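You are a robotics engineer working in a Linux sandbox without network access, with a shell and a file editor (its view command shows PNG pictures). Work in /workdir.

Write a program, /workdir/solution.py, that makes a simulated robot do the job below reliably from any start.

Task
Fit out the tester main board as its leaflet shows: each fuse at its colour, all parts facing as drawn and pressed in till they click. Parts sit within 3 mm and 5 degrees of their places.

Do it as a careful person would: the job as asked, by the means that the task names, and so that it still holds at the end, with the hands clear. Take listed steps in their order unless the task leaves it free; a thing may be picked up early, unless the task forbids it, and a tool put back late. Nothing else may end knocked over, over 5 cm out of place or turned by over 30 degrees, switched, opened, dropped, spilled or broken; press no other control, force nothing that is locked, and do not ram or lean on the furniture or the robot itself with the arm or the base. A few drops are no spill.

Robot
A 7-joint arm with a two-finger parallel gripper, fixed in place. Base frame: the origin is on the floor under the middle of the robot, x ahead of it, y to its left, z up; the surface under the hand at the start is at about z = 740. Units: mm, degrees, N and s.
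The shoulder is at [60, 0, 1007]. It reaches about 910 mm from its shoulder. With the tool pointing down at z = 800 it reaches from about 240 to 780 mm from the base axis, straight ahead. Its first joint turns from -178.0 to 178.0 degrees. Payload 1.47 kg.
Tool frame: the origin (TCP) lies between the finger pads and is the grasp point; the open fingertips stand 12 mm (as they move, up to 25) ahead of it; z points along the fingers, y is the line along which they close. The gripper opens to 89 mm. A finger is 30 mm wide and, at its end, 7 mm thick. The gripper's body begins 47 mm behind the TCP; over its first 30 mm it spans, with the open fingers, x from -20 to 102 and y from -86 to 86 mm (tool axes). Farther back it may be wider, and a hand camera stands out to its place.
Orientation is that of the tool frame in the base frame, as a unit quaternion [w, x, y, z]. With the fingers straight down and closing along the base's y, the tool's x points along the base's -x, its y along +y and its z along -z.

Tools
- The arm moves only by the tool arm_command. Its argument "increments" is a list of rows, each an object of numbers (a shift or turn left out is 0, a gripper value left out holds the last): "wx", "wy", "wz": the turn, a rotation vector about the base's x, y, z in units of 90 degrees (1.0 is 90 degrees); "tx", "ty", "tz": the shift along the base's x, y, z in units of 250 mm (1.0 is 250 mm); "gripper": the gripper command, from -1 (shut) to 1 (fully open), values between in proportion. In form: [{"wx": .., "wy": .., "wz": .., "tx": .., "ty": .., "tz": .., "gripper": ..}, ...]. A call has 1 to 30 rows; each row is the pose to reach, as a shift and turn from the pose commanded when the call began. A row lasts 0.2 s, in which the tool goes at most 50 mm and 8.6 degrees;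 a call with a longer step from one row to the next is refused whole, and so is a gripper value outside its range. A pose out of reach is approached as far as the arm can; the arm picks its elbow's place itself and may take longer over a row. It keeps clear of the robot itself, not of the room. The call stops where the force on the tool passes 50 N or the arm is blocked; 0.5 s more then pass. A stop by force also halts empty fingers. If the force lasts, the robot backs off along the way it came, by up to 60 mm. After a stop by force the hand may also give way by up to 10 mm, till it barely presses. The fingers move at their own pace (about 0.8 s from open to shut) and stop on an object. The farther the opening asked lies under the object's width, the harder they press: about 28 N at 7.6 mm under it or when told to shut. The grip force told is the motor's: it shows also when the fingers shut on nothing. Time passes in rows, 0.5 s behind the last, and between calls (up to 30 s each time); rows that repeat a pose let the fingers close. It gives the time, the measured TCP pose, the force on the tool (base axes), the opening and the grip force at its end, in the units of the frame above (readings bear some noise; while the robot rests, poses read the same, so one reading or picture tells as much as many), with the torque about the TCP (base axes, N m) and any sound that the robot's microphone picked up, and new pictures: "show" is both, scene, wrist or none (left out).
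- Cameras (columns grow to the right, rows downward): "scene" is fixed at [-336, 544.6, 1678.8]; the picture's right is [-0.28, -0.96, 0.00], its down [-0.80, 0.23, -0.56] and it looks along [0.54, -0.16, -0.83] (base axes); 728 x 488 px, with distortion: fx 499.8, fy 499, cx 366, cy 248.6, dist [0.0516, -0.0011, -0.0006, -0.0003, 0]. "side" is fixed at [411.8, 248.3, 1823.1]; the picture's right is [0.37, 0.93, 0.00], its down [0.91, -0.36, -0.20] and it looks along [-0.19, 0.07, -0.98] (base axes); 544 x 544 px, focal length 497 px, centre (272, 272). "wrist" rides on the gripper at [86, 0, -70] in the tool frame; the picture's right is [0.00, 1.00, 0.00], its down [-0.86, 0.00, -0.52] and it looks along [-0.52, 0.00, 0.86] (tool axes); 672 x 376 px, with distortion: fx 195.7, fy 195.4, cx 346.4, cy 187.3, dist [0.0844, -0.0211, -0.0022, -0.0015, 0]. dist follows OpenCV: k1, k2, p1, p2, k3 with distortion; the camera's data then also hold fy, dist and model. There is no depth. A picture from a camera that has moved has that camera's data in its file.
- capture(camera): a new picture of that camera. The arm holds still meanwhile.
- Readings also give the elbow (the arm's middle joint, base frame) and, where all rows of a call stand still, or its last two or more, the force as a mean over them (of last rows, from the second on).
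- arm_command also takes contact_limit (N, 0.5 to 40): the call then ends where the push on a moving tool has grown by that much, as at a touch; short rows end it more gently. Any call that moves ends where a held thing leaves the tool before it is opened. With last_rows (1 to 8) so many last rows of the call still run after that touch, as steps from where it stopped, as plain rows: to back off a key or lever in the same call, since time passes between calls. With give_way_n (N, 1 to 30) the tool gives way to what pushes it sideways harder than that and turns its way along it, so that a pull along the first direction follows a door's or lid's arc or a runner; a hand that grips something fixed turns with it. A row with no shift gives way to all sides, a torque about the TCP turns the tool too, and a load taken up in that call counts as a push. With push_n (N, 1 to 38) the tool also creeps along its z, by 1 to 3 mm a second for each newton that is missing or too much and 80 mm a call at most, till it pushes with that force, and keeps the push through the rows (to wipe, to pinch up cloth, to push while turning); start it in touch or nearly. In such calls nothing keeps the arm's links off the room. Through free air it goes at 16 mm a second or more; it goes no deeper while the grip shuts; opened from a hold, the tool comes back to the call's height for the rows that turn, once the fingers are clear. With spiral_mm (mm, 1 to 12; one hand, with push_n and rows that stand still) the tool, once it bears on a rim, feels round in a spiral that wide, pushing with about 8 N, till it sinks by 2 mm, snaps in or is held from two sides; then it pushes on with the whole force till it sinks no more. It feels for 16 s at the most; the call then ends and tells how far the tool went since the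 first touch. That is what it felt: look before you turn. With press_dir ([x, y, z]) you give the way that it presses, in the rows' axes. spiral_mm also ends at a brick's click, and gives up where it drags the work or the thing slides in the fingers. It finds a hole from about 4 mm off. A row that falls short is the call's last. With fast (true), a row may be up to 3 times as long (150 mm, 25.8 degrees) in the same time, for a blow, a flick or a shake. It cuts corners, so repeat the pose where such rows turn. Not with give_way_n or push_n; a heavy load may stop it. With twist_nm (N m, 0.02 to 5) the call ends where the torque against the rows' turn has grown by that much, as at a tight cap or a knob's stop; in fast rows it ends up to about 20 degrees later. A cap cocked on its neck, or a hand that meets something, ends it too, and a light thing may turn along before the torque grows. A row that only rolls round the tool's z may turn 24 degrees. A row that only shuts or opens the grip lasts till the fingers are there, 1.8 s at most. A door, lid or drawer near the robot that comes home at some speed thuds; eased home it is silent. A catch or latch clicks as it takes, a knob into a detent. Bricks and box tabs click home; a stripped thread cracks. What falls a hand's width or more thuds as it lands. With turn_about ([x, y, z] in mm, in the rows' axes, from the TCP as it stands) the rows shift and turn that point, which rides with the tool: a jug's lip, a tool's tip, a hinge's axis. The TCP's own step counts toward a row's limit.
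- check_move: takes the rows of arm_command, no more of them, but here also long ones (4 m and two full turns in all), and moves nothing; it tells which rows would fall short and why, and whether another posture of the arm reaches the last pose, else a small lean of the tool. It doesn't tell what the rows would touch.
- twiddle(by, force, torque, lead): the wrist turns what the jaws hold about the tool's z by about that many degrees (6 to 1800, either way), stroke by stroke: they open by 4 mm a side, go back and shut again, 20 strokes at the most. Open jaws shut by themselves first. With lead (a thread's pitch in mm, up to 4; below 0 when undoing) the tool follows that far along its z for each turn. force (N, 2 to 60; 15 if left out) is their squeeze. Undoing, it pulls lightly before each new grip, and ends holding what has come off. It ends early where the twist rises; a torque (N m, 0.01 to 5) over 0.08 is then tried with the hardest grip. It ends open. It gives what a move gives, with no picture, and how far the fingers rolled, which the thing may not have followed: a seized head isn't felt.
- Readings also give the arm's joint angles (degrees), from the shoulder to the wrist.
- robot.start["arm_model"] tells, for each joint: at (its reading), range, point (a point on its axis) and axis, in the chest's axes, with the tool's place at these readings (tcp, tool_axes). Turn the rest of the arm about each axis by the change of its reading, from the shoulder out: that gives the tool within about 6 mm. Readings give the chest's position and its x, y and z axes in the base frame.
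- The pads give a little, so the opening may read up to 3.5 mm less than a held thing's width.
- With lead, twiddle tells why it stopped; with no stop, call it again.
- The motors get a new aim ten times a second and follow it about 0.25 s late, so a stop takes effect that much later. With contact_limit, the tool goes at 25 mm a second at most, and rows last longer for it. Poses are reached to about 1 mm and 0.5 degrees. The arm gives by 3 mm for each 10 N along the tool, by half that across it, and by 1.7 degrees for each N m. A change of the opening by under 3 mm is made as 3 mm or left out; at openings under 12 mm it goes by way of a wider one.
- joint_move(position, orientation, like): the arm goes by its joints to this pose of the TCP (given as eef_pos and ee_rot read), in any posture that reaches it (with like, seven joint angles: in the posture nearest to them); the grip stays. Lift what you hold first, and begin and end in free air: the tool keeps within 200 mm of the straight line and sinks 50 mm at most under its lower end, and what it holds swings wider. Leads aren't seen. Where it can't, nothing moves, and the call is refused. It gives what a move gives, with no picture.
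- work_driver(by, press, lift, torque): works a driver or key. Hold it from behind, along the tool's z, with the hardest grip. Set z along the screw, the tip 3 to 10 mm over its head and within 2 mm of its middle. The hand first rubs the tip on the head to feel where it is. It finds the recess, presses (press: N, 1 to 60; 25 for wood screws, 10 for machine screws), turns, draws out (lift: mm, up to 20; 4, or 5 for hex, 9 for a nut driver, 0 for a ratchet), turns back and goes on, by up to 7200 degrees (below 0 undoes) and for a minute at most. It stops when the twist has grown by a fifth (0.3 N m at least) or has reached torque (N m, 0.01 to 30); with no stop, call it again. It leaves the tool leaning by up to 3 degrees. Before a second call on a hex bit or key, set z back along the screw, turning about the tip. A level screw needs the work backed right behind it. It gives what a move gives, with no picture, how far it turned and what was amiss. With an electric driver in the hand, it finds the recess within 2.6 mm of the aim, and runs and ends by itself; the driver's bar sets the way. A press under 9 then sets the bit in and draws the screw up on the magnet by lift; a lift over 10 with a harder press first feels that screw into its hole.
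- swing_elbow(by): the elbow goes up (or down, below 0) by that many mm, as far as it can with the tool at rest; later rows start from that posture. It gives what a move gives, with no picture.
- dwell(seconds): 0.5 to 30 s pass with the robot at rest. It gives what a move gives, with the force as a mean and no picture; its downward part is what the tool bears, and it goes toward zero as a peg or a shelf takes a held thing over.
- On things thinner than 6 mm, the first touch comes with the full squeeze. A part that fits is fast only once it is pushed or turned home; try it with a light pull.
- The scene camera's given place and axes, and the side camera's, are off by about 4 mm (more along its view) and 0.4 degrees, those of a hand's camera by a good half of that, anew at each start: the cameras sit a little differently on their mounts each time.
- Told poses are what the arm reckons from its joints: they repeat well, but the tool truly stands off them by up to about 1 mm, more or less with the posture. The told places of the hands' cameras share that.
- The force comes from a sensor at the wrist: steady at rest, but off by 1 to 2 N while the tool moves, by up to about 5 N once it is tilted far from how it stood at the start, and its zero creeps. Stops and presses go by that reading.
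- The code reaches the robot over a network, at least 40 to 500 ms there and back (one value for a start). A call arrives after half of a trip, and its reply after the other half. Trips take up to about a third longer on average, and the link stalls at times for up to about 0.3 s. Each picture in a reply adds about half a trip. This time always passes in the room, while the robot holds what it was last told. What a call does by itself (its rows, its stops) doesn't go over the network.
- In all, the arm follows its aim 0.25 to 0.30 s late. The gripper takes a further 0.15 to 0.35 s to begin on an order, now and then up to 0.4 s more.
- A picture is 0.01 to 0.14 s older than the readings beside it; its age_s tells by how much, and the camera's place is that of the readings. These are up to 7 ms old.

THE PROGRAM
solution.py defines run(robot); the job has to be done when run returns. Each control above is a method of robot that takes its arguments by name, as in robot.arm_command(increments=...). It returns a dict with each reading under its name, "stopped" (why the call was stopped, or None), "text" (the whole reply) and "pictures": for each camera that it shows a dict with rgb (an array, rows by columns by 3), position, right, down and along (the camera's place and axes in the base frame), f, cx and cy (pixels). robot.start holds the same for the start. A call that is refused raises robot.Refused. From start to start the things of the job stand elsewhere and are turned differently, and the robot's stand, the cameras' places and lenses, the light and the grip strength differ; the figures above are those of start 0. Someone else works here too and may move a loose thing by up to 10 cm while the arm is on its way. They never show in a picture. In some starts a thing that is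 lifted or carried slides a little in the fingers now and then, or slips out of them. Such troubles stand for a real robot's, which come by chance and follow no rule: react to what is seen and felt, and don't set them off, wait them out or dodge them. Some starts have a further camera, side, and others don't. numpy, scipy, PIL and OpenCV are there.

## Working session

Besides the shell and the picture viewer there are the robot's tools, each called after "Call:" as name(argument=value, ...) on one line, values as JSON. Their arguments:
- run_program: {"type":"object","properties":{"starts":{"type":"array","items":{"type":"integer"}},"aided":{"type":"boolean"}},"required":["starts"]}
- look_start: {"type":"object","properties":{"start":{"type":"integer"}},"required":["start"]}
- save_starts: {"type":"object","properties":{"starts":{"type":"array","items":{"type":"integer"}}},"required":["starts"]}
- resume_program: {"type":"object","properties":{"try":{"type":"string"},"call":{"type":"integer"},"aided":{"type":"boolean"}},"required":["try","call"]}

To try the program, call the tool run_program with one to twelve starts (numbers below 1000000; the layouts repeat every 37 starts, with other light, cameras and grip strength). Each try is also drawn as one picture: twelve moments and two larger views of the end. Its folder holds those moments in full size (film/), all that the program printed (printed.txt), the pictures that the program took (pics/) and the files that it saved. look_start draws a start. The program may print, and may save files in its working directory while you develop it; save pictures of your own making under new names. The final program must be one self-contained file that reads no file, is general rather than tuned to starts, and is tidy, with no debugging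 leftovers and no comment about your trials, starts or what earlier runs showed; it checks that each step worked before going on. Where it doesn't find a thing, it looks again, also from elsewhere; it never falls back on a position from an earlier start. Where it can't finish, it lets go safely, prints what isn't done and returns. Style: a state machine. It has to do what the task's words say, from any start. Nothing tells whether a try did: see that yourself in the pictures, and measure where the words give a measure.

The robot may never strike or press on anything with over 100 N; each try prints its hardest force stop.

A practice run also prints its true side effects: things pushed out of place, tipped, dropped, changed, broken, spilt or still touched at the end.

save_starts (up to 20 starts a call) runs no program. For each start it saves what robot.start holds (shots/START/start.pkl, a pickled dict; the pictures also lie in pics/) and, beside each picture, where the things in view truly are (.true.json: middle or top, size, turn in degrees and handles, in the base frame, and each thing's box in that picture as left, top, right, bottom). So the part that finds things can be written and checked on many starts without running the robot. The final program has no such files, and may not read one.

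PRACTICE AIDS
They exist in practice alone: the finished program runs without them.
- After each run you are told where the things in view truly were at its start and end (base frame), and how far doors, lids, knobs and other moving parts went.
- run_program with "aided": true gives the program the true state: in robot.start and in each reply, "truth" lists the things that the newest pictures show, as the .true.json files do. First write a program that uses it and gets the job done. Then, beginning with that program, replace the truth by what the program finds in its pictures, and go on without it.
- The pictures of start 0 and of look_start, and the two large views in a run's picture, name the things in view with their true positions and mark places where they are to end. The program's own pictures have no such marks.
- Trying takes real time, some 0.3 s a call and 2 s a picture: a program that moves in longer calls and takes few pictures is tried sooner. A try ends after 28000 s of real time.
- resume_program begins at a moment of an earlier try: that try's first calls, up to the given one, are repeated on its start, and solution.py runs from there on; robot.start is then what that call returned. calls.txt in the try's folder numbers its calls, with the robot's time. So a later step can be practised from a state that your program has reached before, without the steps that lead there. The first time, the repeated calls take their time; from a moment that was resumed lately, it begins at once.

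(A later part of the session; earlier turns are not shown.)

Call:
run_program(starts=[118,112,81])

```text
start 118: the program ran to its end; ended at 272 s after 77 calls; force stops 1, the hardest at 50 N; side effects: none; picture: runs/050_start118/film.png
truly, at the start (base frame, mm): load module middle [556.0, 337.0, 752.0], turned 135.0 degrees; load module middle [482.0, 98.0, 754.0], turned 88.0 degrees; load module middle [721.0, 250.0, 754.0], turned -129.0 degrees; load module middle [486.0, 213.0, 756.0], turned -169.0 degrees; blue relay middle [306.0, 633.0, 751.0], turned -139.0 degrees; blue relay middle [393.0, 212.0, 751.0], turned -144.0 degrees; blue relay middle [52.0, 516.0, 751.0], turned -41.0 degrees; blue relay middle [179.0, 640.0, 751.0], turned 126.0 degrees; green blade fuse middle [195.0, 367.0, 744.0], turned 146.0 degrees; red blade fuse middle [169.0, 549.0, 765.0], turned 51.0 degrees; yellow blade fuse middle [290.0, 475.0, 750.0], turned 32.0 degrees; orange blade fuse middle [158.0, 612.0, 744.0], turned 7.0 degrees; green terminal block middle [563.0, 272.0, 747.0], turned -54.0 degrees; green terminal block middle [657.0, 283.0, 747.0], turned 55.0 degrees; green terminal block middle [370.0, 251.0, 755.0], turned 46.0 degrees; green terminal block middle [649.0, 68.0, 747.0], turned -161.0 degrees
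truly, at the end (base frame, mm): load module middle [556.0, 337.0, 752.0], turned 135.0 degrees; load module middle [482.0, 98.0, 754.0], turned 88.0 degrees; load module middle [721.0, 250.0, 754.0], turned -129.0 degrees; load module middle [486.0, 213.0, 756.0], turned -169.0 degrees; blue relay middle [306.0, 633.0, 751.0], turned -139.0 degrees; blue relay middle [393.0, 212.0, 751.0], turned -144.0 degrees; blue relay middle [52.0, 516.0, 751.0], turned -41.0 degrees; blue relay middle [179.0, 640.0, 751.0], turned 126.0 degrees; green blade fuse middle [195.0, 367.0, 744.0], turned 146.0 degrees; red blade fuse middle [173.0, 523.0, 765.0], turned 51.0 degrees; yellow blade fuse middle [291.0, 472.0, 751.0], turned 44.0 degrees; orange blade fuse middle [158.0, 612.0, 744.0], turned 7.0 degrees; green terminal block middle [563.0, 272.0, 747.0], turned -54.0 degrees; green terminal block middle [657.0, 283.0, 747.0], turned 55.0 degrees; green terminal block middle [370.0, 251.0, 755.0], turned 46.0 degrees; green terminal block middle [649.0, 68.0, 747.0], turned -161.0 degrees
0.1,57.0] foam [0.2,0.1,0.0] t 12
stance 0.1 -1 [-293.7,-67.3,6.0]
  W51 [-0.4,-1.6,-4.4,0.1,-0.0,0.5] F [-0.1,-0.1,6.3] T [-1.6,-1.4,-0.3] w 51.5  t 36
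  W48 [0.9,-4.8,-5.9,1.2,0.2,0.3] F [-0.8,0.1,5.0] T [-1.8,-1.3,-0.4] w 48.3  t 38
     wait [0.1,-5.4,-6.1,1.1,0.3,0.2] F [-1.6,-1.8,4.4] T [-0.7,-0.6,-0.7] w 48.3  t 51
  W48 [-0.2,-2.8,-17.5,2.0,0.1,0.2] F [0.9,-0.9,9.4] T [-0.1,-1.2,-0.5] w 49.9  t 63
     wait [-0.7,-2.3,-17.4,2.1,0.1,0.2] F [0.4,-0.4,9.1] T [0.4,-0.5,-0.2] w 49.6  t 76
  W48 [-1.2,-1.6,-17.6,2.3,0.5,0.2] F [1.0,-1.4,14.5] T [0.8,-1.0,-0.2] w 49.9  t 83
     wait [-1.4,-1.2,-17.4,2.4,0.5,0.2] F [0.4,-0.6,14.0] T [1.3,-0.8,-0.3] w 49.6  t 96
  W48 [-1.5,-0.8,-17.4,2.4,0.5,0.2] F [0.2,-0.3,13.8] T [1.5,-1.3,-0.3] w 49.6  t 99
     wait [-1.5,-0.6,-17.4,2.4,0.5,0.2] F [0.1,-0.3,13.7] T [1.4,-1.1,-0.2] w 49.3  t 112
  W44 [-1.7,-1.5,-17.4,3.8,0.6,0.2] F [0.3,2.6,12.1] T [1.3,-1.0,0.5] w 46.7  t 114
     wait [-1.3,-2.7,-17.4,3.7,0.6,0.2] F [-0.3,1.2,11.8] T [1.1,-0.5,0.3] w 46.4  t 127
  W44 [-1.4,-2.8,-17.4,3.8,0.6,0.2] F [0.4,-1.0,15.0] T [1.6,-0.9,-0.1] w 46.4  t 131
     wait [-1.4,-2.3,-17.4,3.9,0.7,0.2] F [0.1,-0.4,14.7] T [1.8,-0.9,-0.1] w 46.4  t 144
  W44 [-1.4,-2.3,-17.3,3.9,0.7,0.2] F [-0.0,-0.0,14.5] T [1.6,-0.9,-0.2] w 46.4  t 146
     wait [-1.4,-2.1,-17.4,3.9,0.7,0.2] F [-0.1,0.0,14.4] T [2.1,-1.2,-0.2] w 46.4  t 159
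  W44 [-1.5,-2.1,-17.3,3.9,0.7,0.2] F [-0.1,0.1,14.5] T [1.4,-1.3,-0.2] w 46.4  t 162
     wait [-1.5,-2.1,-17.3,3.9,0.7,0.2] F [-0.0,0.0,14.4] T [2.3,-1.3,-0.2] w 46.1  t 175
  W41 [-1.2,-3.1,-16.9,4.9,0.9,0.1] F [-0.3,3.4,12.9] T [2.3,-0.9,0.5] w 43.5  t 177
     wait [-1.5,-4.5,-16.8,4.7,0.8,0.1] F [0.2,1.3,13.9] T [2.5,-0.9,0.2] w 43.5  t 190
  W41 [-1.5,-4.6,-17.0,4.7,0.8,0.1] F [0.3,0.4,14.2] T [2.2,-1.1,0.0] w 43.5  t 193
     wait [-1.6,-4.8,-17.0,4.7,0.8,0.1] F [0.3,0.1,14.3] T [2.3,-1.0,0.0] w 43.2  t 206
  W41 [-1.7,-4.8,-17.0,4.7,0.8,0.1] F [0.2,-0.1,14.3] T [2.5,-1.1,-0.1] w 43.2  t 208
     wait [-1.7,-4.8,-16.9,4.7,0.8,0.1] F [0.2,-0.2,14.3] T [2.3,-0.6,0.1] w 43.2  t 221
  W41 [-1.7,-4.8,-16.9,4.7,0.8,0.1] F [0.1,-0.3,14.3] T [2.3,-1.0,0.0] w 43.2  t 223
     wait [-1.8,-4.9,-16.9,4.7,0.8,0.1] F [0.2,-0.2,14.3] T [2.2,-0.6,0.1] w 43.2  t 236
  W41 [-1.8,-4.9,-16.9,4.7,0.8,0.1] F [0.1,-0.1,14.3] T [2.0,-1.1,-0.2] w 43.2  t 239
     wait [-1.8,-4.9,-16.9,4.7,0.8,0.1] F [0.1,-0.1,14.3] T [2.1,-1.3,-0.2] w 42.9  t 251
MEAS end [-43.6,-2.6,6.2] yaw 6.8 up [0.3,-0.1,57.0] foam [21.0,-16.0,-0.3] t 270

start 112: the program ran to its end; ended at 249 s after 75 calls; force stops 0; side effects: none; picture: runs/050_start112/film.png
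truly, at the start (base frame, mm): load module middle [697.0, 373.0, 754.0], turned 45.0 degrees; load module middle [547.0, 410.0, 754.0], turned -148.0 degrees; load module middle [672.0, 245.0, 754.0], turned 60.0 degrees; load module middle [359.0, 380.0, 754.0], turned -124.0 degrees; blue relay middle [327.0, 783.0, 751.0], turned 78.0 degrees; blue relay middle [105.0, 677.0, 751.0], turned 135.0 degrees; blue relay middle [250.0, 495.0, 751.0], turned -10.0 degrees; blue relay middle [317.0, 633.0, 760.0], turned 172.0 degrees; green blade fuse middle [194.0, 531.0, 744.0], turned -30.0 degrees; red blade fuse middle [71.0, 651.0, 744.0], turned -45.0 degrees; yellow blade fuse middle [231.0, 646.0, 765.0], turned -45.0 degrees; orange blade fuse middle [172.0, 661.0, 765.0], turned -128.0 degrees; green terminal block middle [551.0, 169.0, 747.0], turned 85.0 degrees; green terminal block middle [465.0, 519.0, 768.0], turned 38.0 degrees; green terminal block middle [389.0, 316.0, 747.0], turned 162.0 degrees; green terminal block middle [496.0, 389.0, 759.0], turned 142.0 degrees
truly, at the end (base frame, mm): load module middle [697.0, 373.0, 754.0], turned 45.0 degrees; load module middle [547.0, 410.0, 754.0], turned -148.0 degrees; load module middle [672.0, 245.0, 754.0], turned 60.0 degrees; load module middle [359.0, 380.0, 754.0], turned -124.0 degrees; blue relay middle [327.0, 783.0, 751.0], turned 78.0 degrees; blue relay middle [97.0, 684.0, 751.0], turned 139.0 degrees; blue relay middle [250.0, 495.0, 751.0], turned -10.0 degrees; blue relay middle [317.0, 633.0, 760.0], turned 172.0 degrees; green blade fuse middle [194.0, 530.0, 744.0], turned -31.0 degrees; red blade fuse middle [69.0, 653.0, 744.0], turned -43.0 degrees; yellow blade fuse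 middle [209.0, 653.0, 765.0], turned -41.0 degrees; orange blade fuse middle [147.0, 660.0, 765.0], turned -124.0 degrees; green terminal block middle [551.0, 169.0, 747.0], turned 85.0 degrees; green terminal block middle [465.0, 519.0, 768.0], turned 38.0 degrees; green terminal block middle [389.0, 316.0, 747.0], turned 162.0 degrees; green terminal block middle [496.0, 389.0, 759.0], turned 142.0 degrees
6,6.5] yaw 6.2 up [-0.2,-0.7,57.0] foam [0.4,0.1,0.0] t 9
stance 0.1 -1 [-270.6,-86.4,6.0]
  W51 [-0.8,-1.3,-4.0,0.4,0.0,0.4] F [-0.4,-0.1,5.7] T [1.6,-0.4,3.7] w 51.3  t 27
  W48 [0.2,-2.5,-3.9,1.3,0.2,-0.1] F [0.0,0.4,7.1] T [0.7,-0.3,-0.1] w 48.3  t 28
     wait [-0.5,-4.6,-5.4,1.2,0.2,-0.2] F [-0.8,-1.7,5.3] T [-1.5,-0.1,-0.0] w 47.9  t 41
  W48 [0.0,-1.9,-16.2,1.7,0.6,-0.1] F [-0.2,1.8,9.8] T [-4.0,-0.7,-0.2] w 52.7  t 54
     wait [0.3,-2.3,-16.3,1.6,0.7,-0.1] F [-0.0,1.7,9.9] T [-1.1,-0.9,-0.2] w 52.7  t 67
  W48 [0.8,-0.9,-17.4,1.8,0.6,-0.2] F [1.1,2.1,12.6] T [-1.3,1.9,2.9] w 54.1  t 71
     wait [0.8,-1.3,-17.8,2.1,0.5,-0.3] F [1.0,2.3,12.3] T [0.8,0.6,1.1] w 54.7  t 84
  W48 [0.5,-0.4,-17.5,1.8,0.8,-0.4] F [1.2,1.9,12.7] T [-1.3,0.1,2.0] w 54.4  t 88
     wait [-0.1,-1.4,-16.9,2.3,0.6,0.0] F [0.8,1.6,13.2] T [1.1,-0.4,0.5] w 51.3  t 101
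  W48 [-0.2,-1.3,-16.9,2.3,0.6,0.0] F [1.3,-0.3,13.9] T [1.1,-0.4,0.1] w 51.3  t 103
     wait [-0.4,-1.5,-16.9,2.1,0.6,0.2] F [1.3,-0.4,13.9] T [1.0,-0.6,0.4] w 51.3  t 116
  W48 [-0.1,-1.9,-17.3,2.1,0.6,0.1] F [1.0,-0.3,13.8] T [0.9,-0.2,0.4] w 51.3  t 118
     wait [-0.3,-1.9,-17.3,2.1,0.6,0.1] F [0.8,-0.2,13.8] T [0.9,-0.8,0.2] w 51.3  t 130
  W48 [-0.3,-1.9,-17.3,2.3,0.6,0.0] F [0.8,-0.2,13.8] T [0.7,-0.4,0.4] w 51.3  t 132
     wait [-0.6,-1.9,-17.2,2.2,0.7,0.0] F [0.4,0.0,13.7] T [1.0,-0.6,0.1] w 50.7  t 145
  W48 [-0.6,-1.7,-17.2,2.2,0.7,0.0] F [0.3,0.1,13.6] T [1.3,-0.4,-0.1] w 50.7  t 147
     wait [-0.7,-1.6,-17.1,2.3,0.7,0.1] F [0.2,0.1,13.6] T [1.3,-0.3,0.0] w 50.7  t 160
  W48 [-0.7,-1.6,-17.1,2.3,0.7,0.1] F [0.2,0.1,13.6] T [1.7,-0.4,-0.0] w 50.3  t 162
     wait [-0.7,-1.6,-17.1,2.3,0.7,0.1] F [0.1,0.1,13.6] T [1.4,-0.6,-0.0] w 50.3  t 174
  W48 [-0.7,-2.0,-17.1,2.3,0.7,0.1] F [0.1,0.1,13.6] T [1.7,-0.3,0.0] w 50.3  t 176
     wait [-0.8,-2.0,-17.1,2.3,0.7,0.1] F [0.1,0.1,13.5] T [2.0,-0.1,0.1] w 50.3  t 189
  W48 [-0.8,-2.0,-17.1,2.3,0.7,0.1] F [0.1,0.1,13.5] T [1.3,-0.3,0.0] w 50.0  t 191
     wait [-0.8,-2.0,-17.1,2.4,0.8,0.1] F [0.1,0.1,13.6] T [1.6,-0.4,0.1] w 50.0  t 204
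  W48 [-0.8,-2.0,-16.9,2.4,0.8,0.1] F [0.0,0.1,13.6] T [1.6,-0.5,-0.0] w 50.0  t 206
     wait [-0.8,-2.0,-16.9,2.4,0.8,0.1] F [0.1,0.1,13.5] T [1.9,-0.2,0.1] w 50.0  t 218
  W48 [-0.8,-2.0,-16.9,2.4,0.8,0.1] F [0.1,0.1,13.5] T [1.6,-0.3,0.1] w 50.0  t 220
     wait [-0.8,-2.0,-16.9,2.4,0.8,0.1] F [0.0,0.1,13.5] T [1.6,-0.3,0.1] w 50.0  t 233
MEAS end [-19.4,-23.6,7.9] yaw 7.0 up [-8.6,4.1,56.2] foam [-19.5,-14.0,4.6] t 248

start 81: the program ran to its end; ended at 252 s after 77 calls; force stops 0; side effects: none; picture: runs/050_start81/film.png
truly, at the start (base frame, mm): load module middle [556.0, 337.0, 752.0], turned 135.0 degrees; load module middle [482.0, 98.0, 754.0], turned 88.0 degrees; load module middle [721.0, 250.0, 754.0], turned -129.0 degrees; load module middle [486.0, 213.0, 756.0], turned -169.0 degrees; blue relay middle [306.0, 633.0, 751.0], turned -138.0 degrees; blue relay middle [393.0, 212.0, 751.0], turned -144.0 degrees; blue relay middle [52.0, 516.0, 751.0], turned -41.0 degrees; blue relay middle [179.0, 640.0, 751.0], turned 126.0 degrees; green blade fuse middle [195.0, 367.0, 744.0], turned 146.0 degrees; red blade fuse middle [169.0, 549.0, 765.0], turned 51.0 degrees; yellow blade fuse middle [290.0, 475.0, 750.0], turned 32.0 degrees; orange blade fuse middle [158.0, 612.0, 744.0], turned 7.0 degrees; green terminal block middle [563.0, 272.0, 747.0], turned -54.0 degrees; green terminal block middle [657.0, 283.0, 747.0], turned 55.0 degrees; green terminal block middle [370.0, 251.0, 755.0], turned 46.0 degrees; green terminal block middle [649.0, 68.0, 747.0], turned -161.0 degrees
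truly, at the end (base frame, mm): load module middle [556.0, 337.0, 752.0], turned 135.0 degrees; load module middle [482.0, 98.0, 754.0], turned 88.0 degrees; load module middle [721.0, 250.0, 754.0], turned -129.0 degrees; load module middle [486.0, 213.0, 756.0], turned -169.0 degrees; blue relay middle [306.0, 633.0, 751.0], turned -138.0 degrees; blue relay middle [393.0, 212.0, 751.0], turned -144.0 degrees; blue relay middle [52.0, 516.0, 751.0], turned -41.0 degrees; blue relay middle [179.0, 640.0, 751.0], turned 126.0 degrees; green blade fuse middle [195.0, 367.0, 744.0], turned 146.0 degrees; red blade fuse middle [186.0, 538.0, 765.0], turned 54.0 degrees; yellow blade fuse middle [291.0, 474.0, 751.0], turned 40.0 degrees; orange blade fuse middle [158.0, 612.0, 744.0], turned 7.0 degrees; green terminal block middle [563.0, 272.0, 747.0], turned -54.0 degrees; green terminal block middle [657.0, 283.0, 747.0], turned 55.0 degrees; green terminal block middle [370.0, 251.0, 755.0], turned 46.0 degrees; green terminal block middle [649.0, 68.0, 747.0], turned -161.0 degrees
0.2,0.2,-0.0] t 9
stance 0.1 1 [-302.7,4.5,6.0]
  W42 [0.1,2.1,-5.6,-0.6,-0.3,0.6] F [-0.1,0.2,4.5] T [1.3,0.6,-0.3] w 42.3  t 27
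  W42 [-0.1,1.3,-8.6,-0.8,-0.4,0.5] F [-0.0,0.1,7.1] T [-0.7,3.8,2.0] w 43.7  t 33
     wait [-0.1,4.7,-8.1,0.0,-0.3,0.4] F [-0.4,1.3,7.5] T [1.7,-0.4,0.1] w 43.2  t 46
  W42 [0.9,1.1,-18.0,-1.3,-0.8,0.4] F [2.2,-2.4,12.9] T [-3.1,-1.6,0.2] w 43.9  t 57
     wait [0.8,1.2,-18.0,-1.3,-0.8,0.4] F [2.2,-2.3,12.9] T [-3.3,-1.8,0.1] w 43.9  t 70
  W42 [0.8,1.2,-18.0,-1.3,-0.8,0.4] F [2.2,-2.2,12.8] T [-3.3,-1.6,0.0] w 43.9  t 72
     wait [0.8,1.2,-18.0,-1.3,-0.8,0.4] F [2.1,-2.2,12.8] T [-3.1,-1.6,0.0] w 43.9  t 85
  W42 [0.7,1.3,-18.3,-1.3,-0.8,0.4] F [2.2,-2.2,12.8] T [-3.3,-1.6,-0.1] w 43.9  t 87
     wait [0.7,1.3,-18.3,-1.3,-0.8,0.4] F [2.1,-2.2,12.8] T [-3.2,-1.5,-0.2] w 43.9  t 100
  W42 [0.7,1.3,-18.3,-1.3,-0.8,0.4] F [2.1,-2.2,12.8] T [-3.0,-1.6,0.0] w 43.9  t 102
     wait [0.7,1.3,-18.3,-1.3,-0.8,0.4] F [2.1,-2.2,12.8] T [-3.1,-1.7,-0.1] w 43.9  t 114
  W42 [0.7,1.3,-18.3,-1.3,-0.8,0.4] F [2.0,-2.1,12.8] T [-3.0,-1.6,-0.1] w 43.9  t 117
     wait [0.6,1.4,-18.3,-1.3,-0.8,0.4] F [2.0,-2.1,12.8] T [-3.1,-1.6,-0.1] w 43.9  t 129
  W42 [0.6,1.4,-18.3,-1.3,-0.8,0.4] F [1.9,-2.1,12.8] T [-3.1,-1.7,0.0] w 43.9  t 131
     wait [0.6,1.4,-18.3,-1.3,-0.8,0.4] F [2.0,-2.0,12.7] T [-3.0,-1.6,-0.1] w 43.9  t 144
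  W42 [0.6,1.4,-18.3,-1.3,-0.8,0.4] F [2.0,-2.1,12.6] T [-3.1,-1.7,-0.1] w 43.9  t 146
     wait [0.6,1.4,-18.3,-1.3,-0.8,0.4] F [1.9,-2.0,12.7] T [-3.0,-1.8,-0.2] w 43.9  t 159
  W42 [0.6,1.4,-18.3,-1.3,-0.8,0.4] F [1.9,-2.0,12.6] T [-3.0,-1.6,-0.2] w 43.9  t 161
     wait [0.6,1.4,-18.3,-1.3,-0.8,0.4] F [1.9,-2.0,12.6] T [-3.0,-1.8,0.0] w 43.9  t 173
  W42 [0.6,1.4,-18.3,-1.3,-0.8,0.4] F [1.8,-2.0,12.6] T [-3.0,-1.8,0.0] w 43.9  t 176
     wait [0.6,1.4,-18.2,-1.3,-0.8,0.4] F [1.8,-2.1,12.6] T [-2.9,-1.8,-0.1] w 43.9  t 188
  W42 [0.6,1.4,-18.2,-1.3,-0.8,0.4] F [1.8,-2.1,12.6] T [-2.8,-1.7,-0.1] w 43.9  t 190
     wait [0.6,1.5,-18.2,-1.3,-0.8,0.4] F [1.8,-2.1,12.5] T [-2.8,-1.8,-0.1] w 43.9  t 203
  W42 [0.6,1.5,-18.3,-1.3,-0.8,0.4] F [1.7,-2.1,12.5] T [-2.9,-1.6,-0.3] w 43.9  t 205
     wait [0.6,1.5,-18.3,-1.3,-0.8,0.4] F [1.7,-2.0,12.5] T [-2.8,-1.8,-0.2] w 43.9  t 218
  W42 [0.6,1.5,-18.4,-1.2,-0.7,0.4] F [1.1,-1.9,13.9] T [-3.3,-1.8,-0.1] w 43.9  t 223
     wait [0.6,1.5,-18.4,-1.2,-0.7,0.4] F [1.1,-1.9,13.9] T [-3.0,-1.8,-0.1] w 43.9  t 235
MEAS end [-43.7,-4.3,6.3] yaw 7.4 up [1.9,0.3,57.0] foam [19.8,7.3,3.0] t 251
```

```bash
cd /workdir; wc -l src/*.py; diff -r src /tmp/src_ctx11 && echo same
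```

```text
Wedged fuse hang tests: start 9 creeps 0.012 mm/s/N quietly (foam share ~1N); starts 1, 7: gripped fuse chatters, slides 10-22 mm in the pads (1 rose 3.5mm per try). Seams run along foam y.
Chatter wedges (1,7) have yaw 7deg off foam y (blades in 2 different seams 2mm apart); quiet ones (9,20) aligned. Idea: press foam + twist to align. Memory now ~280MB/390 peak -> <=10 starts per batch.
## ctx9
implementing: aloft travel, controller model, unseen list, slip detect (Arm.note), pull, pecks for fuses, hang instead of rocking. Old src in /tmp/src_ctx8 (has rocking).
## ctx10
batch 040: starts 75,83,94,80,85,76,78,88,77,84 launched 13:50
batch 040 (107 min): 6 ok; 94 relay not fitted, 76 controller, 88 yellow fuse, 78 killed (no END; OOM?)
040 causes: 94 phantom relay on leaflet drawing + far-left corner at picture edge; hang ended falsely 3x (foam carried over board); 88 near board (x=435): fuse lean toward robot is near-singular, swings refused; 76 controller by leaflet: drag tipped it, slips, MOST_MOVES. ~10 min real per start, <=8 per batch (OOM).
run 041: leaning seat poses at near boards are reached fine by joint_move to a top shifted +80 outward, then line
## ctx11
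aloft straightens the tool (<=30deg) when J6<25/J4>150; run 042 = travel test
batch 043 (layouts 15-19,22,7,20) launched 15:59; hang uses stray_pink
043 crashed (numpy bool); 044 = same starts, launched 16:06
044: 7/8 ok; 118 (layout 7) wedge slips 20x no progress
## ctx12
batch 047 = starts 134,136,137,125,113,124,112,117 launched 17:55
047: 7/8 ok; 112 (layout 1) green fuse not fitted, terminal 'in the way' x10
048: rocking 45deg (x-grip, 1 s steps) fails: fuse stays upright, ejected sideways. Next: A presses foam, B closes on cap end (sustained)
049: single finger pressing at opening 72 folds inward at 12 N
    78 src/10_math.py
    42 src/15_paint.py
    26 src/16_paint.py
    94 src/20_shape.py
   109 src/22_models.py
    49 src/24_relief.py
   229 src/30_view.py
   117 src/32_bench.py
   323 src/34_parts.py
   331 src/40_arm.py
   319 src/50_plan.py
   464 src/60_job.py
  2181 total
same
```

```bash
cd /workdir; sed -n 1,420p src/60_job.py
```

```text
# ---------------------------------------------------------------- the job

BOARD_HEIGHT = 754
TABLE_VIEWS = [((side * x, y, 205), 20 * (-1) ** (x // 120), 25)
               for side, y in ((1, -120), (-1, 30)) for x in range(-360, 361, 120)]
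CORNER_VIEWS = [((x, y, 190), 0, 50) for x, y in ((-350, 40), (-260, 70), (260, 70), (350, 40))]
BOARD_VIEWS = [((-60, 0, 165), 90, 0), ((-60, -130, 200), 0, 45), ((60, -130, 200), 0, 45),
               ((60, 0, 165), -90, 0), ((0, 40, 170), 0, 0)]


def viewpoint(eye, yaw, lean):
    """The tool's pose that has the camera at `eye`; at yaw 0 that is on the leaflet's side of the hand."""
    R = about(Z, yaw) @ about(X, lean) @ about(Z, -90) @ DOWNWARD
    return pose(R, eye - R @ LENS[:3, 3])


def close_viewpoints(point):
    """Poses of the tool from which the camera sees a point from near by."""
    tools = np.array([viewpoint(point, yaw, lean) for yaw in range(0, 360, 30) for lean in (-10, 15, 40)])
    rays = 140 * unit(np.array([(side, -0.15, 1) for side in (-0.45, 0.45)])) @ LENS[:3, :3].T
    return np.concatenate([tools @ pose(p=-ray) for ray in rays])


def on_board(part):
    return abs(part.middle[0]) < 150 and -92 < part.middle[1] < 120


def beside(part, others):
    return any(other is not part and norm(other.middle - part.middle) < 75 for other in others)


class Job:
    """The state machine: each state is a method that gives the next state."""
    MOST_TROUBLES, MOST_SURVEYS, MOST_MOVES = 40, 12, 20

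    def __init__(self, robot):
        self.robot, self.arm, self.scene = robot, Arm(robot), Scene()
        self.steps, self.suspects, self.hidden = list(STEPS), [], []
        self.plan, self.way_back, self.offset, self.idle_force = None, None, np.eye(4), np.zeros(3)
        self.troubles = self.setbacks = self.surveys = self.tries = self.checks = 0
        self.surveyed = self.holding = False

    def run(self):
        state = self.find_board
        while state:
            try:
                state = state()
            except (Trouble, self.robot.Refused) as trouble:
                print(f"{state.__name__}: {trouble}")
                self.troubles, self.setbacks = self.troubles + 1, self.setbacks + 1
                state = self.recover if self.troubles < self.MOST_TROUBLES + 3 else None
        undone = [f"{len(seats)} {kind.name}" for kind in KINDS if (seats := self.scene.free_seats(kind))]
        print("Not fitted: " + ", ".join(undone) if undone else "All parts are fitted.")

    # ------------------------------------------------------------ looking

    def relief(self):
        return self.arm.relief(self.scene.bodies(*[self.plan.part] if self.holding else []))

    def tour(self, stations, shift=(0, 0, 0)):
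        """Views from some stations, or from as near to each as the arm gets."""
        views, relief, changes = [], self.relief(), grid(range(-60, 240, 30), (0, -50, 50, -100, 100))
        self.arm.rise(relief)
        self.arm.grip(89)
        for eye, yaw, lean in stations:
            inward = self.arm.inward(eye)
            tools = [viewpoint(np.add(eye, shift) + pull * inward, yaw + spin, lean) for pull, spin in changes]
            if self.arm.aim(tools, relief, abs(changes) @ (1 / 25, 1 / 100 if lean == 25 else 1 / 15)):
                views.append(self.arm.look())
        return views

    def circle(self, point, count=3):
        """Close views of a point from different sides."""
        views, relief, tools = [], self.relief(), close_viewpoints(point)
        self.arm.rise(relief)
        self.arm.grip(89)
        while len(views) < count and len(tools) and self.arm.aim(tools, relief):
            views.append(self.arm.look())
            tools = tools[unit((tools @ LENS)[:, :3, 3] - point) @ unit(views[-1].eye - point) < 0.8]
        return views

    def find_board(self):
        """Finds the board roughly in the first pictures, else in more that the hand takes all round."""
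        views = [View.of(picture, np.eye(4)) for picture in self.robot.start["pictures"].values()]
        start, axis = self.arm.tool, self.arm.model.shoulder * (1, 1, 0)
        for angle in (0, 30, -30, 60, -60, 90, -90):
            if angle:
                goal = pose(about(Z, angle), axis) @ pose(p=-axis) @ start
                self.arm.swing_to(goal, np.add(self.robot.start["joint angles"], angle * np.eye(7)[0]))
                views.append(self.arm.look())
            board = spot_board(views, BOARD_HEIGHT)
            if board is not None:
                self.arm.use_bench(board)
                return self.survey
        print("The board was not found.")

    def settle_frames(self, views):
        """Fixes the colour balance, the camera's seat and the bench frame from the first views."""
        gain = GREY / np.median(np.concatenate([table_colours(view) for view in views]), 0)
        for view in views:
            balance(view, gain)
        board, mount, agreement = calibrate(views, slide_to_fit(views, BOARD, np.eye(4), 10))
        self.arm.use_bench(self.arm.bench @ board)
        if agreement < 0.6:
            raise Trouble("the board does not show clearly")
        self.arm.gain, self.arm.mount = gain, mount
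        for view in views:
            view.camera = inv(board) @ view.camera @ mount

    def survey(self):
        """Looks over the whole bench, each time from other places, and lists the loose things anew."""
        self.surveys += 1
        if self.surveys > self.MOST_SURVEYS:
            return self.finish
        shift = about(Z, 137 * self.surveys) @ (35, 0, -15) * (self.surveys > 1)
        views = self.tour(TABLE_VIEWS + CORNER_VIEWS + BOARD_VIEWS, shift)
        if self.arm.gain is None:
            self.settle_frames(views)
        self.scene.start_over(views)
        self.surveyed, self.setbacks, self.suspects = True, 0, []
        return self.choose

    def examine(self):
        """Looks closely at a place where things may not be as they were thought to be."""
        point = self.suspects.pop()
        self.scene.revise(self.circle(point), point)
        self.setbacks += 0.1
        return self.choose

    # ------------------------------------------------------------ deciding

    def next_plan(self, due):
        """The first good plan for the parts on the board and those that are due, else the best one."""
        loose = [part for part in self.scene.loose() if part.moves < self.MOST_MOVES]
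        seats = {part: self.scene.open_seats(part) for part in due}
        planners = [Planner(self.arm, self.scene, part, True) for part in loose if on_board(part)]
        planners += [Planner(self.arm, self.scene, part) for part in loose if seats.get(part) and not on_board(part)]
        best = None
        for planner in planners:
            best = best_plan([best, planner.find_picks().plan(seats.get(planner.part, []))])
            if best and best.score > -1.5:
                return best
        if not best or best.score < -6:
            neighbours = [part for part in loose if part.moves < 2 and beside(part, [each.part for each in planners])]
            cost = 8 + 4 * min([planner.part.moves for planner in planners] + [5])
            plans = [Planner(self.arm, self.scene, part, True).find_picks().shifting(cost) for part in neighbours]
            plans += [way(planner) for planner in planners for way in (Planner.fetching, Planner.dragging)]
            best = best_plan([best] + plans)
        return best

    def choose(self):
        """Picks the next thing to do, going by the leaflet's steps."""
        if self.troubles >= self.MOST_TROUBLES:
            return self.finish
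        if self.suspects:
            return self.examine
        lost = any(self.scene.missing(kind) > 0 for step in self.steps for kind in step)
        if lost and not self.surveyed or self.setbacks >= 3:
            return self.survey
        while self.steps and not any(map(self.scene.free_seats, self.steps[0])):
            self.steps.pop(0)
        if not self.steps:
            return self.check
        for part in self.scene.loose():
            seat = self.scene.seat_under(part)
            if seat is not None and not part.pressed:
                self.plan = Plan(part, np.zeros((), GRASP), seat, seat, (None, None))
                return self.press
        due = [part for part in self.scene.loose() if part.kind in self.steps[0]]
        self.plan = self.next_plan(due)
        if self.plan and not self.plan.part.doubtful:
            return self.approach
        unsure = [self.plan.part] if self.plan else [part for part in due if not part.examined]
        for part in unsure:
            self.suspects.append(part.middle)
            part.examined = True
        if unsure:
            return self.choose
        self.tries += 1
        if self.tries < 3:
            return self.survey
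        self.steps, self.tries = self.steps[1:], 0
        return self.choose

    # ------------------------------------------------------------ handling a part

    def approach(self):
        """Goes over the part and makes sure that it still lies there, unless it has proved hidden from there."""
        arm, part, grasp, relief = self.arm, self.plan.part, self.plan.grasp, self.relief()
        part.failed_grasps.append(part.pose @ grasp["pose"])
        arm.rise(relief)
        arm.grip(grasp["opening"])
        if not arm.travel(arm.over(backed(part.pose @ grasp["pose"]), relief), self.plan.pick_posture, relief):
            self.setbacks += 0.5
            return self.choose
        before = part.pose
        if not self.scene.confirm(part, arm.look()) and all(norm(part.middle - place) > 4 for place in self.hidden):
            self.suspects.append(part.middle)
            self.hidden.append(part.middle)
            part.failed_grasps.pop()
            self.setbacks += 0.5
            return self.choose
        if norm((part.pose - before)[:3, 3]) > 2.5 or angle_between(part.pose, before) > 6:
            self.suspects.append(part.middle)
            part.failed_grasps.pop()
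            self.setbacks += 0.25
            return self.choose
        return getattr(self, self.plan.manner)

    def drag(self):
        """Slides a part along under the tips of the shut fingers."""
        arm, plan, part = self.arm, self.plan, self.plan.part
        self.suspects.append(part.middle)
        part.moves += 1
        if not 1 < arm.ease_to(lifted(part.pose @ plan.grasp["pose"], -5), 3, Z) < 8:
            raise Trouble(f"the fingertips missed the {part.kind.name}")
        held = inv(part.pose) @ arm.tool
        arm.nudge(-1.5 * Z)
        arm.line(plan.goal @ held, 6, contact_limit=9)
        self.scene.put(part, arm.tool @ inv(held))
        self.suspects[-1], self.tries = part.middle, 0
        arm.line(lifted(arm.tool, 30), 8)
        return self.choose

    def pick(self):
        arm, part, grasp = self.arm, self.plan.part, self.plan.grasp
        self.idle_force = arm.force
        if arm.ease_to(part.pose @ grasp["pose"], 4) > 2.5:
            raise Trouble(f"the fingers met something on their way to the {part.kind.name}")
        arm.grip(0)
        if arm.width < 4:
            raise Trouble(f"the fingers missed the {part.kind.name}")
        grasp["pose"] = inv(part.pose) @ arm.tool
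        self.way_back = Plan(part, grasp, part.pose, None, (arm.joints, arm.joints))
        self.holding, self.surveyed, self.tries, part.moves = True, False, 0, part.moves + 1
        arm.load = apply(inv(grasp["pose"]), part.shape.skin(4.5)[0])
        return self.lift if self.scene.wedge(part) is None else self.hang

    def hang(self):
        """Lets a foam hang on the fuse that is wedged in it, low over its own place, till it has slid off."""
        arm, part = self.arm, self.plan.part
        depth = FOAM_TOP - apply(part.pose, BLADE_ENDS)[:, 2].min()
        low = lifted(self.scene.wedge(part) @ arm.tool, depth + 4)
        self.suspects.append(low[:3, 3])
        arm.line(lifted(arm.tool, depth + 4), 4, contact_limit=7)
        for cycle in range(45):
            arm.line(low, 4, contact_limit=7)
            for _ in range(min(cycle, 4)):
                arm.wait(30)
            if not any(self.foam_follows(lifted(low, height)) for height in (25, 45)):
                return self.carry
        part.moves += 8
        self.give_up()

    def foam_follows(self, goal):
        """Lifts the held fuse to a pose and sees whether a foam has left the table."""
        self.arm.line(goal, 4)
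        return self.scene.stray_pink(self.arm.look()) > 2000

    def lift(self):
        """Lifts the gripped part; where it catches under something, tries again a little to the side."""
        arm, planner = self.arm, Planner(self.arm, self.scene, self.plan.part)
        start, height = arm.tool, 1.5
        for shift in [planner.slide_out(), *planner.sidesteps()]:
            if shift.any():
                arm.line(pose(p=(*shift, height)) @ start, 4, contact_limit=6)
            if not arm.line(backed(arm.tool), 6, contact_limit=7):
                return self.carry if abs(arm.width - self.plan.grasp["width"] + 0.3) <= 2 else self.put_aside
            height = max(height, (arm.tool - start)[2, 3] - 2.5)
        return self.pull if on_board(planner.part) else self.give_up()

    def pull(self):
        """Draws out a part that is jammed on the board with a steady pull, to which it yields slowly."""
        arm, start = self.arm, self.plan.part.pose @ self.plan.grasp["pose"]
        for step in range(130):
            felt, risen = arm.force - self.idle_force, (arm.tool - start)[2, 3]
            if risen > 14 and felt[2] > -6:
                return self.put_aside
            if risen < step / 15 - 2:
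                break
            if felt[2] < -25:
                arm.wait(8)
            else:
                arm.nudge(np.r_[np.clip(felt[:2] / 6, -1, 1), 2.2])
        self.give_up()

    def give_up(self):
        """Has a part that does not come up let go of where it is."""
        self.plan = self.way_back
        raise Trouble(f"the {self.plan.part.kind.name} does not come up")

    def put_aside(self):
        """Plans to set down a part that may sit askew in the fingers."""
        self.plan.grasp["width"] = np.nan
        self.plan = Planner(self.arm, self.scene, self.plan.part, True).holding(self.plan).shifting() or self.way_back
        return self.carry

    def carry(self):
        plan, relief = self.plan, self.relief()
        if self.arm.travel(self.arm.over(backed(plan.goal @ plan.grasp["pose"]), relief), plan.place_posture, relief):
            return self.set_down if np.isnan(plan.grasp["width"]) or plan is self.way_back else self.align
        if plan is self.way_back:
            raise Trouble(f"there is no way to carry the {plan.part.kind.name}")
        return self.rethink

    def rethink(self):
        """Plans anew for the part in the hand; failing that, it goes back to where it lay."""
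        plan, self.tries = self.plan, self.tries + 1
        planner = Planner(self.arm, self.scene, plan.part, True).holding(plan)
        self.plan = self.tries < 4 and planner.plan([] if plan.seat is None else [plan.seat]) or self.way_back
        return self.carry

    def align(self):
        """Sees how the part sits in the fingers and, over a seat, just where the board is."""
        arm, plan, part = self.arm, self.plan, self.plan.part
        view, tool = arm.look(fingers_hidden=False), arm.tool
        bodies = self.scene.bodies(part) + [(finger_shape(round(arm.width)), tool)]
        expected = tool @ inv(plan.grasp["pose"])
        fit = fit_in_hand(part.kind, view, bodies, expected, tool)
        if fit.quality < 0.6 * part.kind.believable:
            if plan.seat is not None:
                raise Trouble(f"the {part.kind.name} does not show in the fingers")
            self.suspects.append(plan.goal[:3, 3])
            return self.set_down
        grasp = inv(fit.pose) @ tool
        slid, turned = norm((grasp - plan.grasp["pose"])[:3, 3]), angle_between(grasp, plan.grasp["pose"])
        plan.grasp["pose"], arm.load = grasp, apply(inv(grasp), part.shape.skin(4.5)[0])
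        if 15 < turned < 165:
            return self.put_aside
        if slid > 3 or turned > 7:
            return self.rethink
        if plan.seat is None:
            return self.set_down
        patch = view.patch(plan.seat[:3, 3], 100, 1.2).against(bodies + [(part.shape, fit.pose)])
        self.offset = align_edges(BOARD, [patch], np.eye(4), FREE[:2], (2, 2))[0]
        return self.insert

    def insert(self):
        """Lowers the pins into their slots, feeling for them if need be, and pushes till the part clicks.

        A fuse would turn in the fingers if it were rubbed over its holder, so it is dabbed on instead.
        """
        arm, plan, part = self.arm, self.plan, self.plan.part
        home, fuse = self.offset @ plan.goal @ plan.grasp["pose"], part.kind in FUSES
        pins, floor = -part.shape.bounds[0, 2], home[2, 3]
        entered = floor + (pins - 2.5 if fuse else pins / 2 + 2)
        if arm.ease_to(lifted(home, pins + 3), 4, Z) > 4:
            raise Trouble(f"something is in the way of the {part.kind.name}")
        clicks = arm.clicks
        for shift in (0, 1.2, -1.2, 2.4, -2.4) if fuse else (0,):
            if shift:
                arm.nudge(2.5 * Z)
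            arm.nudge((pose(p=(0, shift, pins + 1.5)) @ home - arm.tool)[:3, 3])
            zero = arm.force
            arm.push_down(entered, 6 if fuse else 13, zero)
            if arm.clicks > clicks or arm.tool[2, 3] < entered:
                break
        if not fuse and arm.clicks == clicks and arm.tool[2, 3] > entered:
            arm.feel_in()
        if arm.clicks == clicks and arm.tool[2, 3] < entered:
            arm.push_down(floor - 3, 30, zero)
        stands = -2 < arm.tool[2, 3] - floor < 7 if fuse else arm.tool[2, 3] < entered
        if arm.clicks > clicks or stands:
            self.release()
            if arm.clicks == clicks:
                return self.press
            part.seat, self.setbacks = plan.seat, 0
            return self.choose
        self.tries += 1
        if self.tries > 2:
            if part.fit.lead < 250:
                part.pose, self.way_back.goal = part.pose @ HALF_TURN, self.way_back.goal @ HALF_TURN
                self.way_back.grasp["pose"] = HALF_TURN @ self.way_back.grasp["pose"]
            raise Trouble(f"the {part.kind.name} does not go in")
        if arm.line(lifted(arm.tool, 30), 12):
            raise Trouble(f"the {part.kind.name} did not come up")
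        return self.align

    def press(self):
        """Presses a part that stands in its seat home with the shut fingers."""
        arm, part, seat, relief = self.arm, self.plan.part, self.plan.seat, self.relief()
        part.pressed = True
        arm.rise(relief)
        arm.grip(0)
        top = seat[:3, 3] + (part.shape.bounds[1, 2] + finger_tip(0)) * Z
        if arm.aim(pose(about(Z, np.arange(0, 360, 90)) @ DOWNWARD, top), relief, (0, 1, 0, 1)):
            goal = pose(arm.tool[:3, :3], top)
            arm.ease_to(lifted(goal, 8), 4)
            arm.nudge(np.zeros(3))
            clicks = arm.clicks
            arm.push_down(top[2] - 3, 32, arm.force)
            if arm.clicks > clicks or abs(arm.tool[2, 3] - top[2]) < 1.6:
                part.seat, part.pose = seat, seat
            arm.line(lifted(arm.tool, 30), 12)
        if part.seat is None:
            self.suspects.append(part.middle)
        return self.choose

    def set_down(self):
        plan = self.plan
        left = self.arm.ease_to(lifted(plan.goal @ plan.grasp["pose"], -4), 3)
        if left > 12 and plan is not self.way_back:
            raise Trouble(f"something is in the way of the {plan.part.kind.name}")
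        self.release()
        if np.isnan(plan.grasp["width"]) or plan is self.way_back or not 1.5 < left < 6.5:
            self.suspects.append(plan.part.middle)
        else:
            plan.part.pose = at_rest(plan.part.shape, plan.goal)[0]
        return self.choose

    def release(self):
        """Lets go of the part at the plan's goal and draws the hand away."""
        arm, plan = self.arm, self.plan
        arm.grip(max(plan.grasp["span"], arm.width) + Planner.RELEASE)
        self.holding, self.tries, arm.load = False, 0, arm.load[:0]
        self.scene.put(plan.part, plan.goal)
        if arm.line(backed(arm.tool), 8) or not arm.rise(self.relief()):
            raise Trouble("stopped while drawing the hand away")
```

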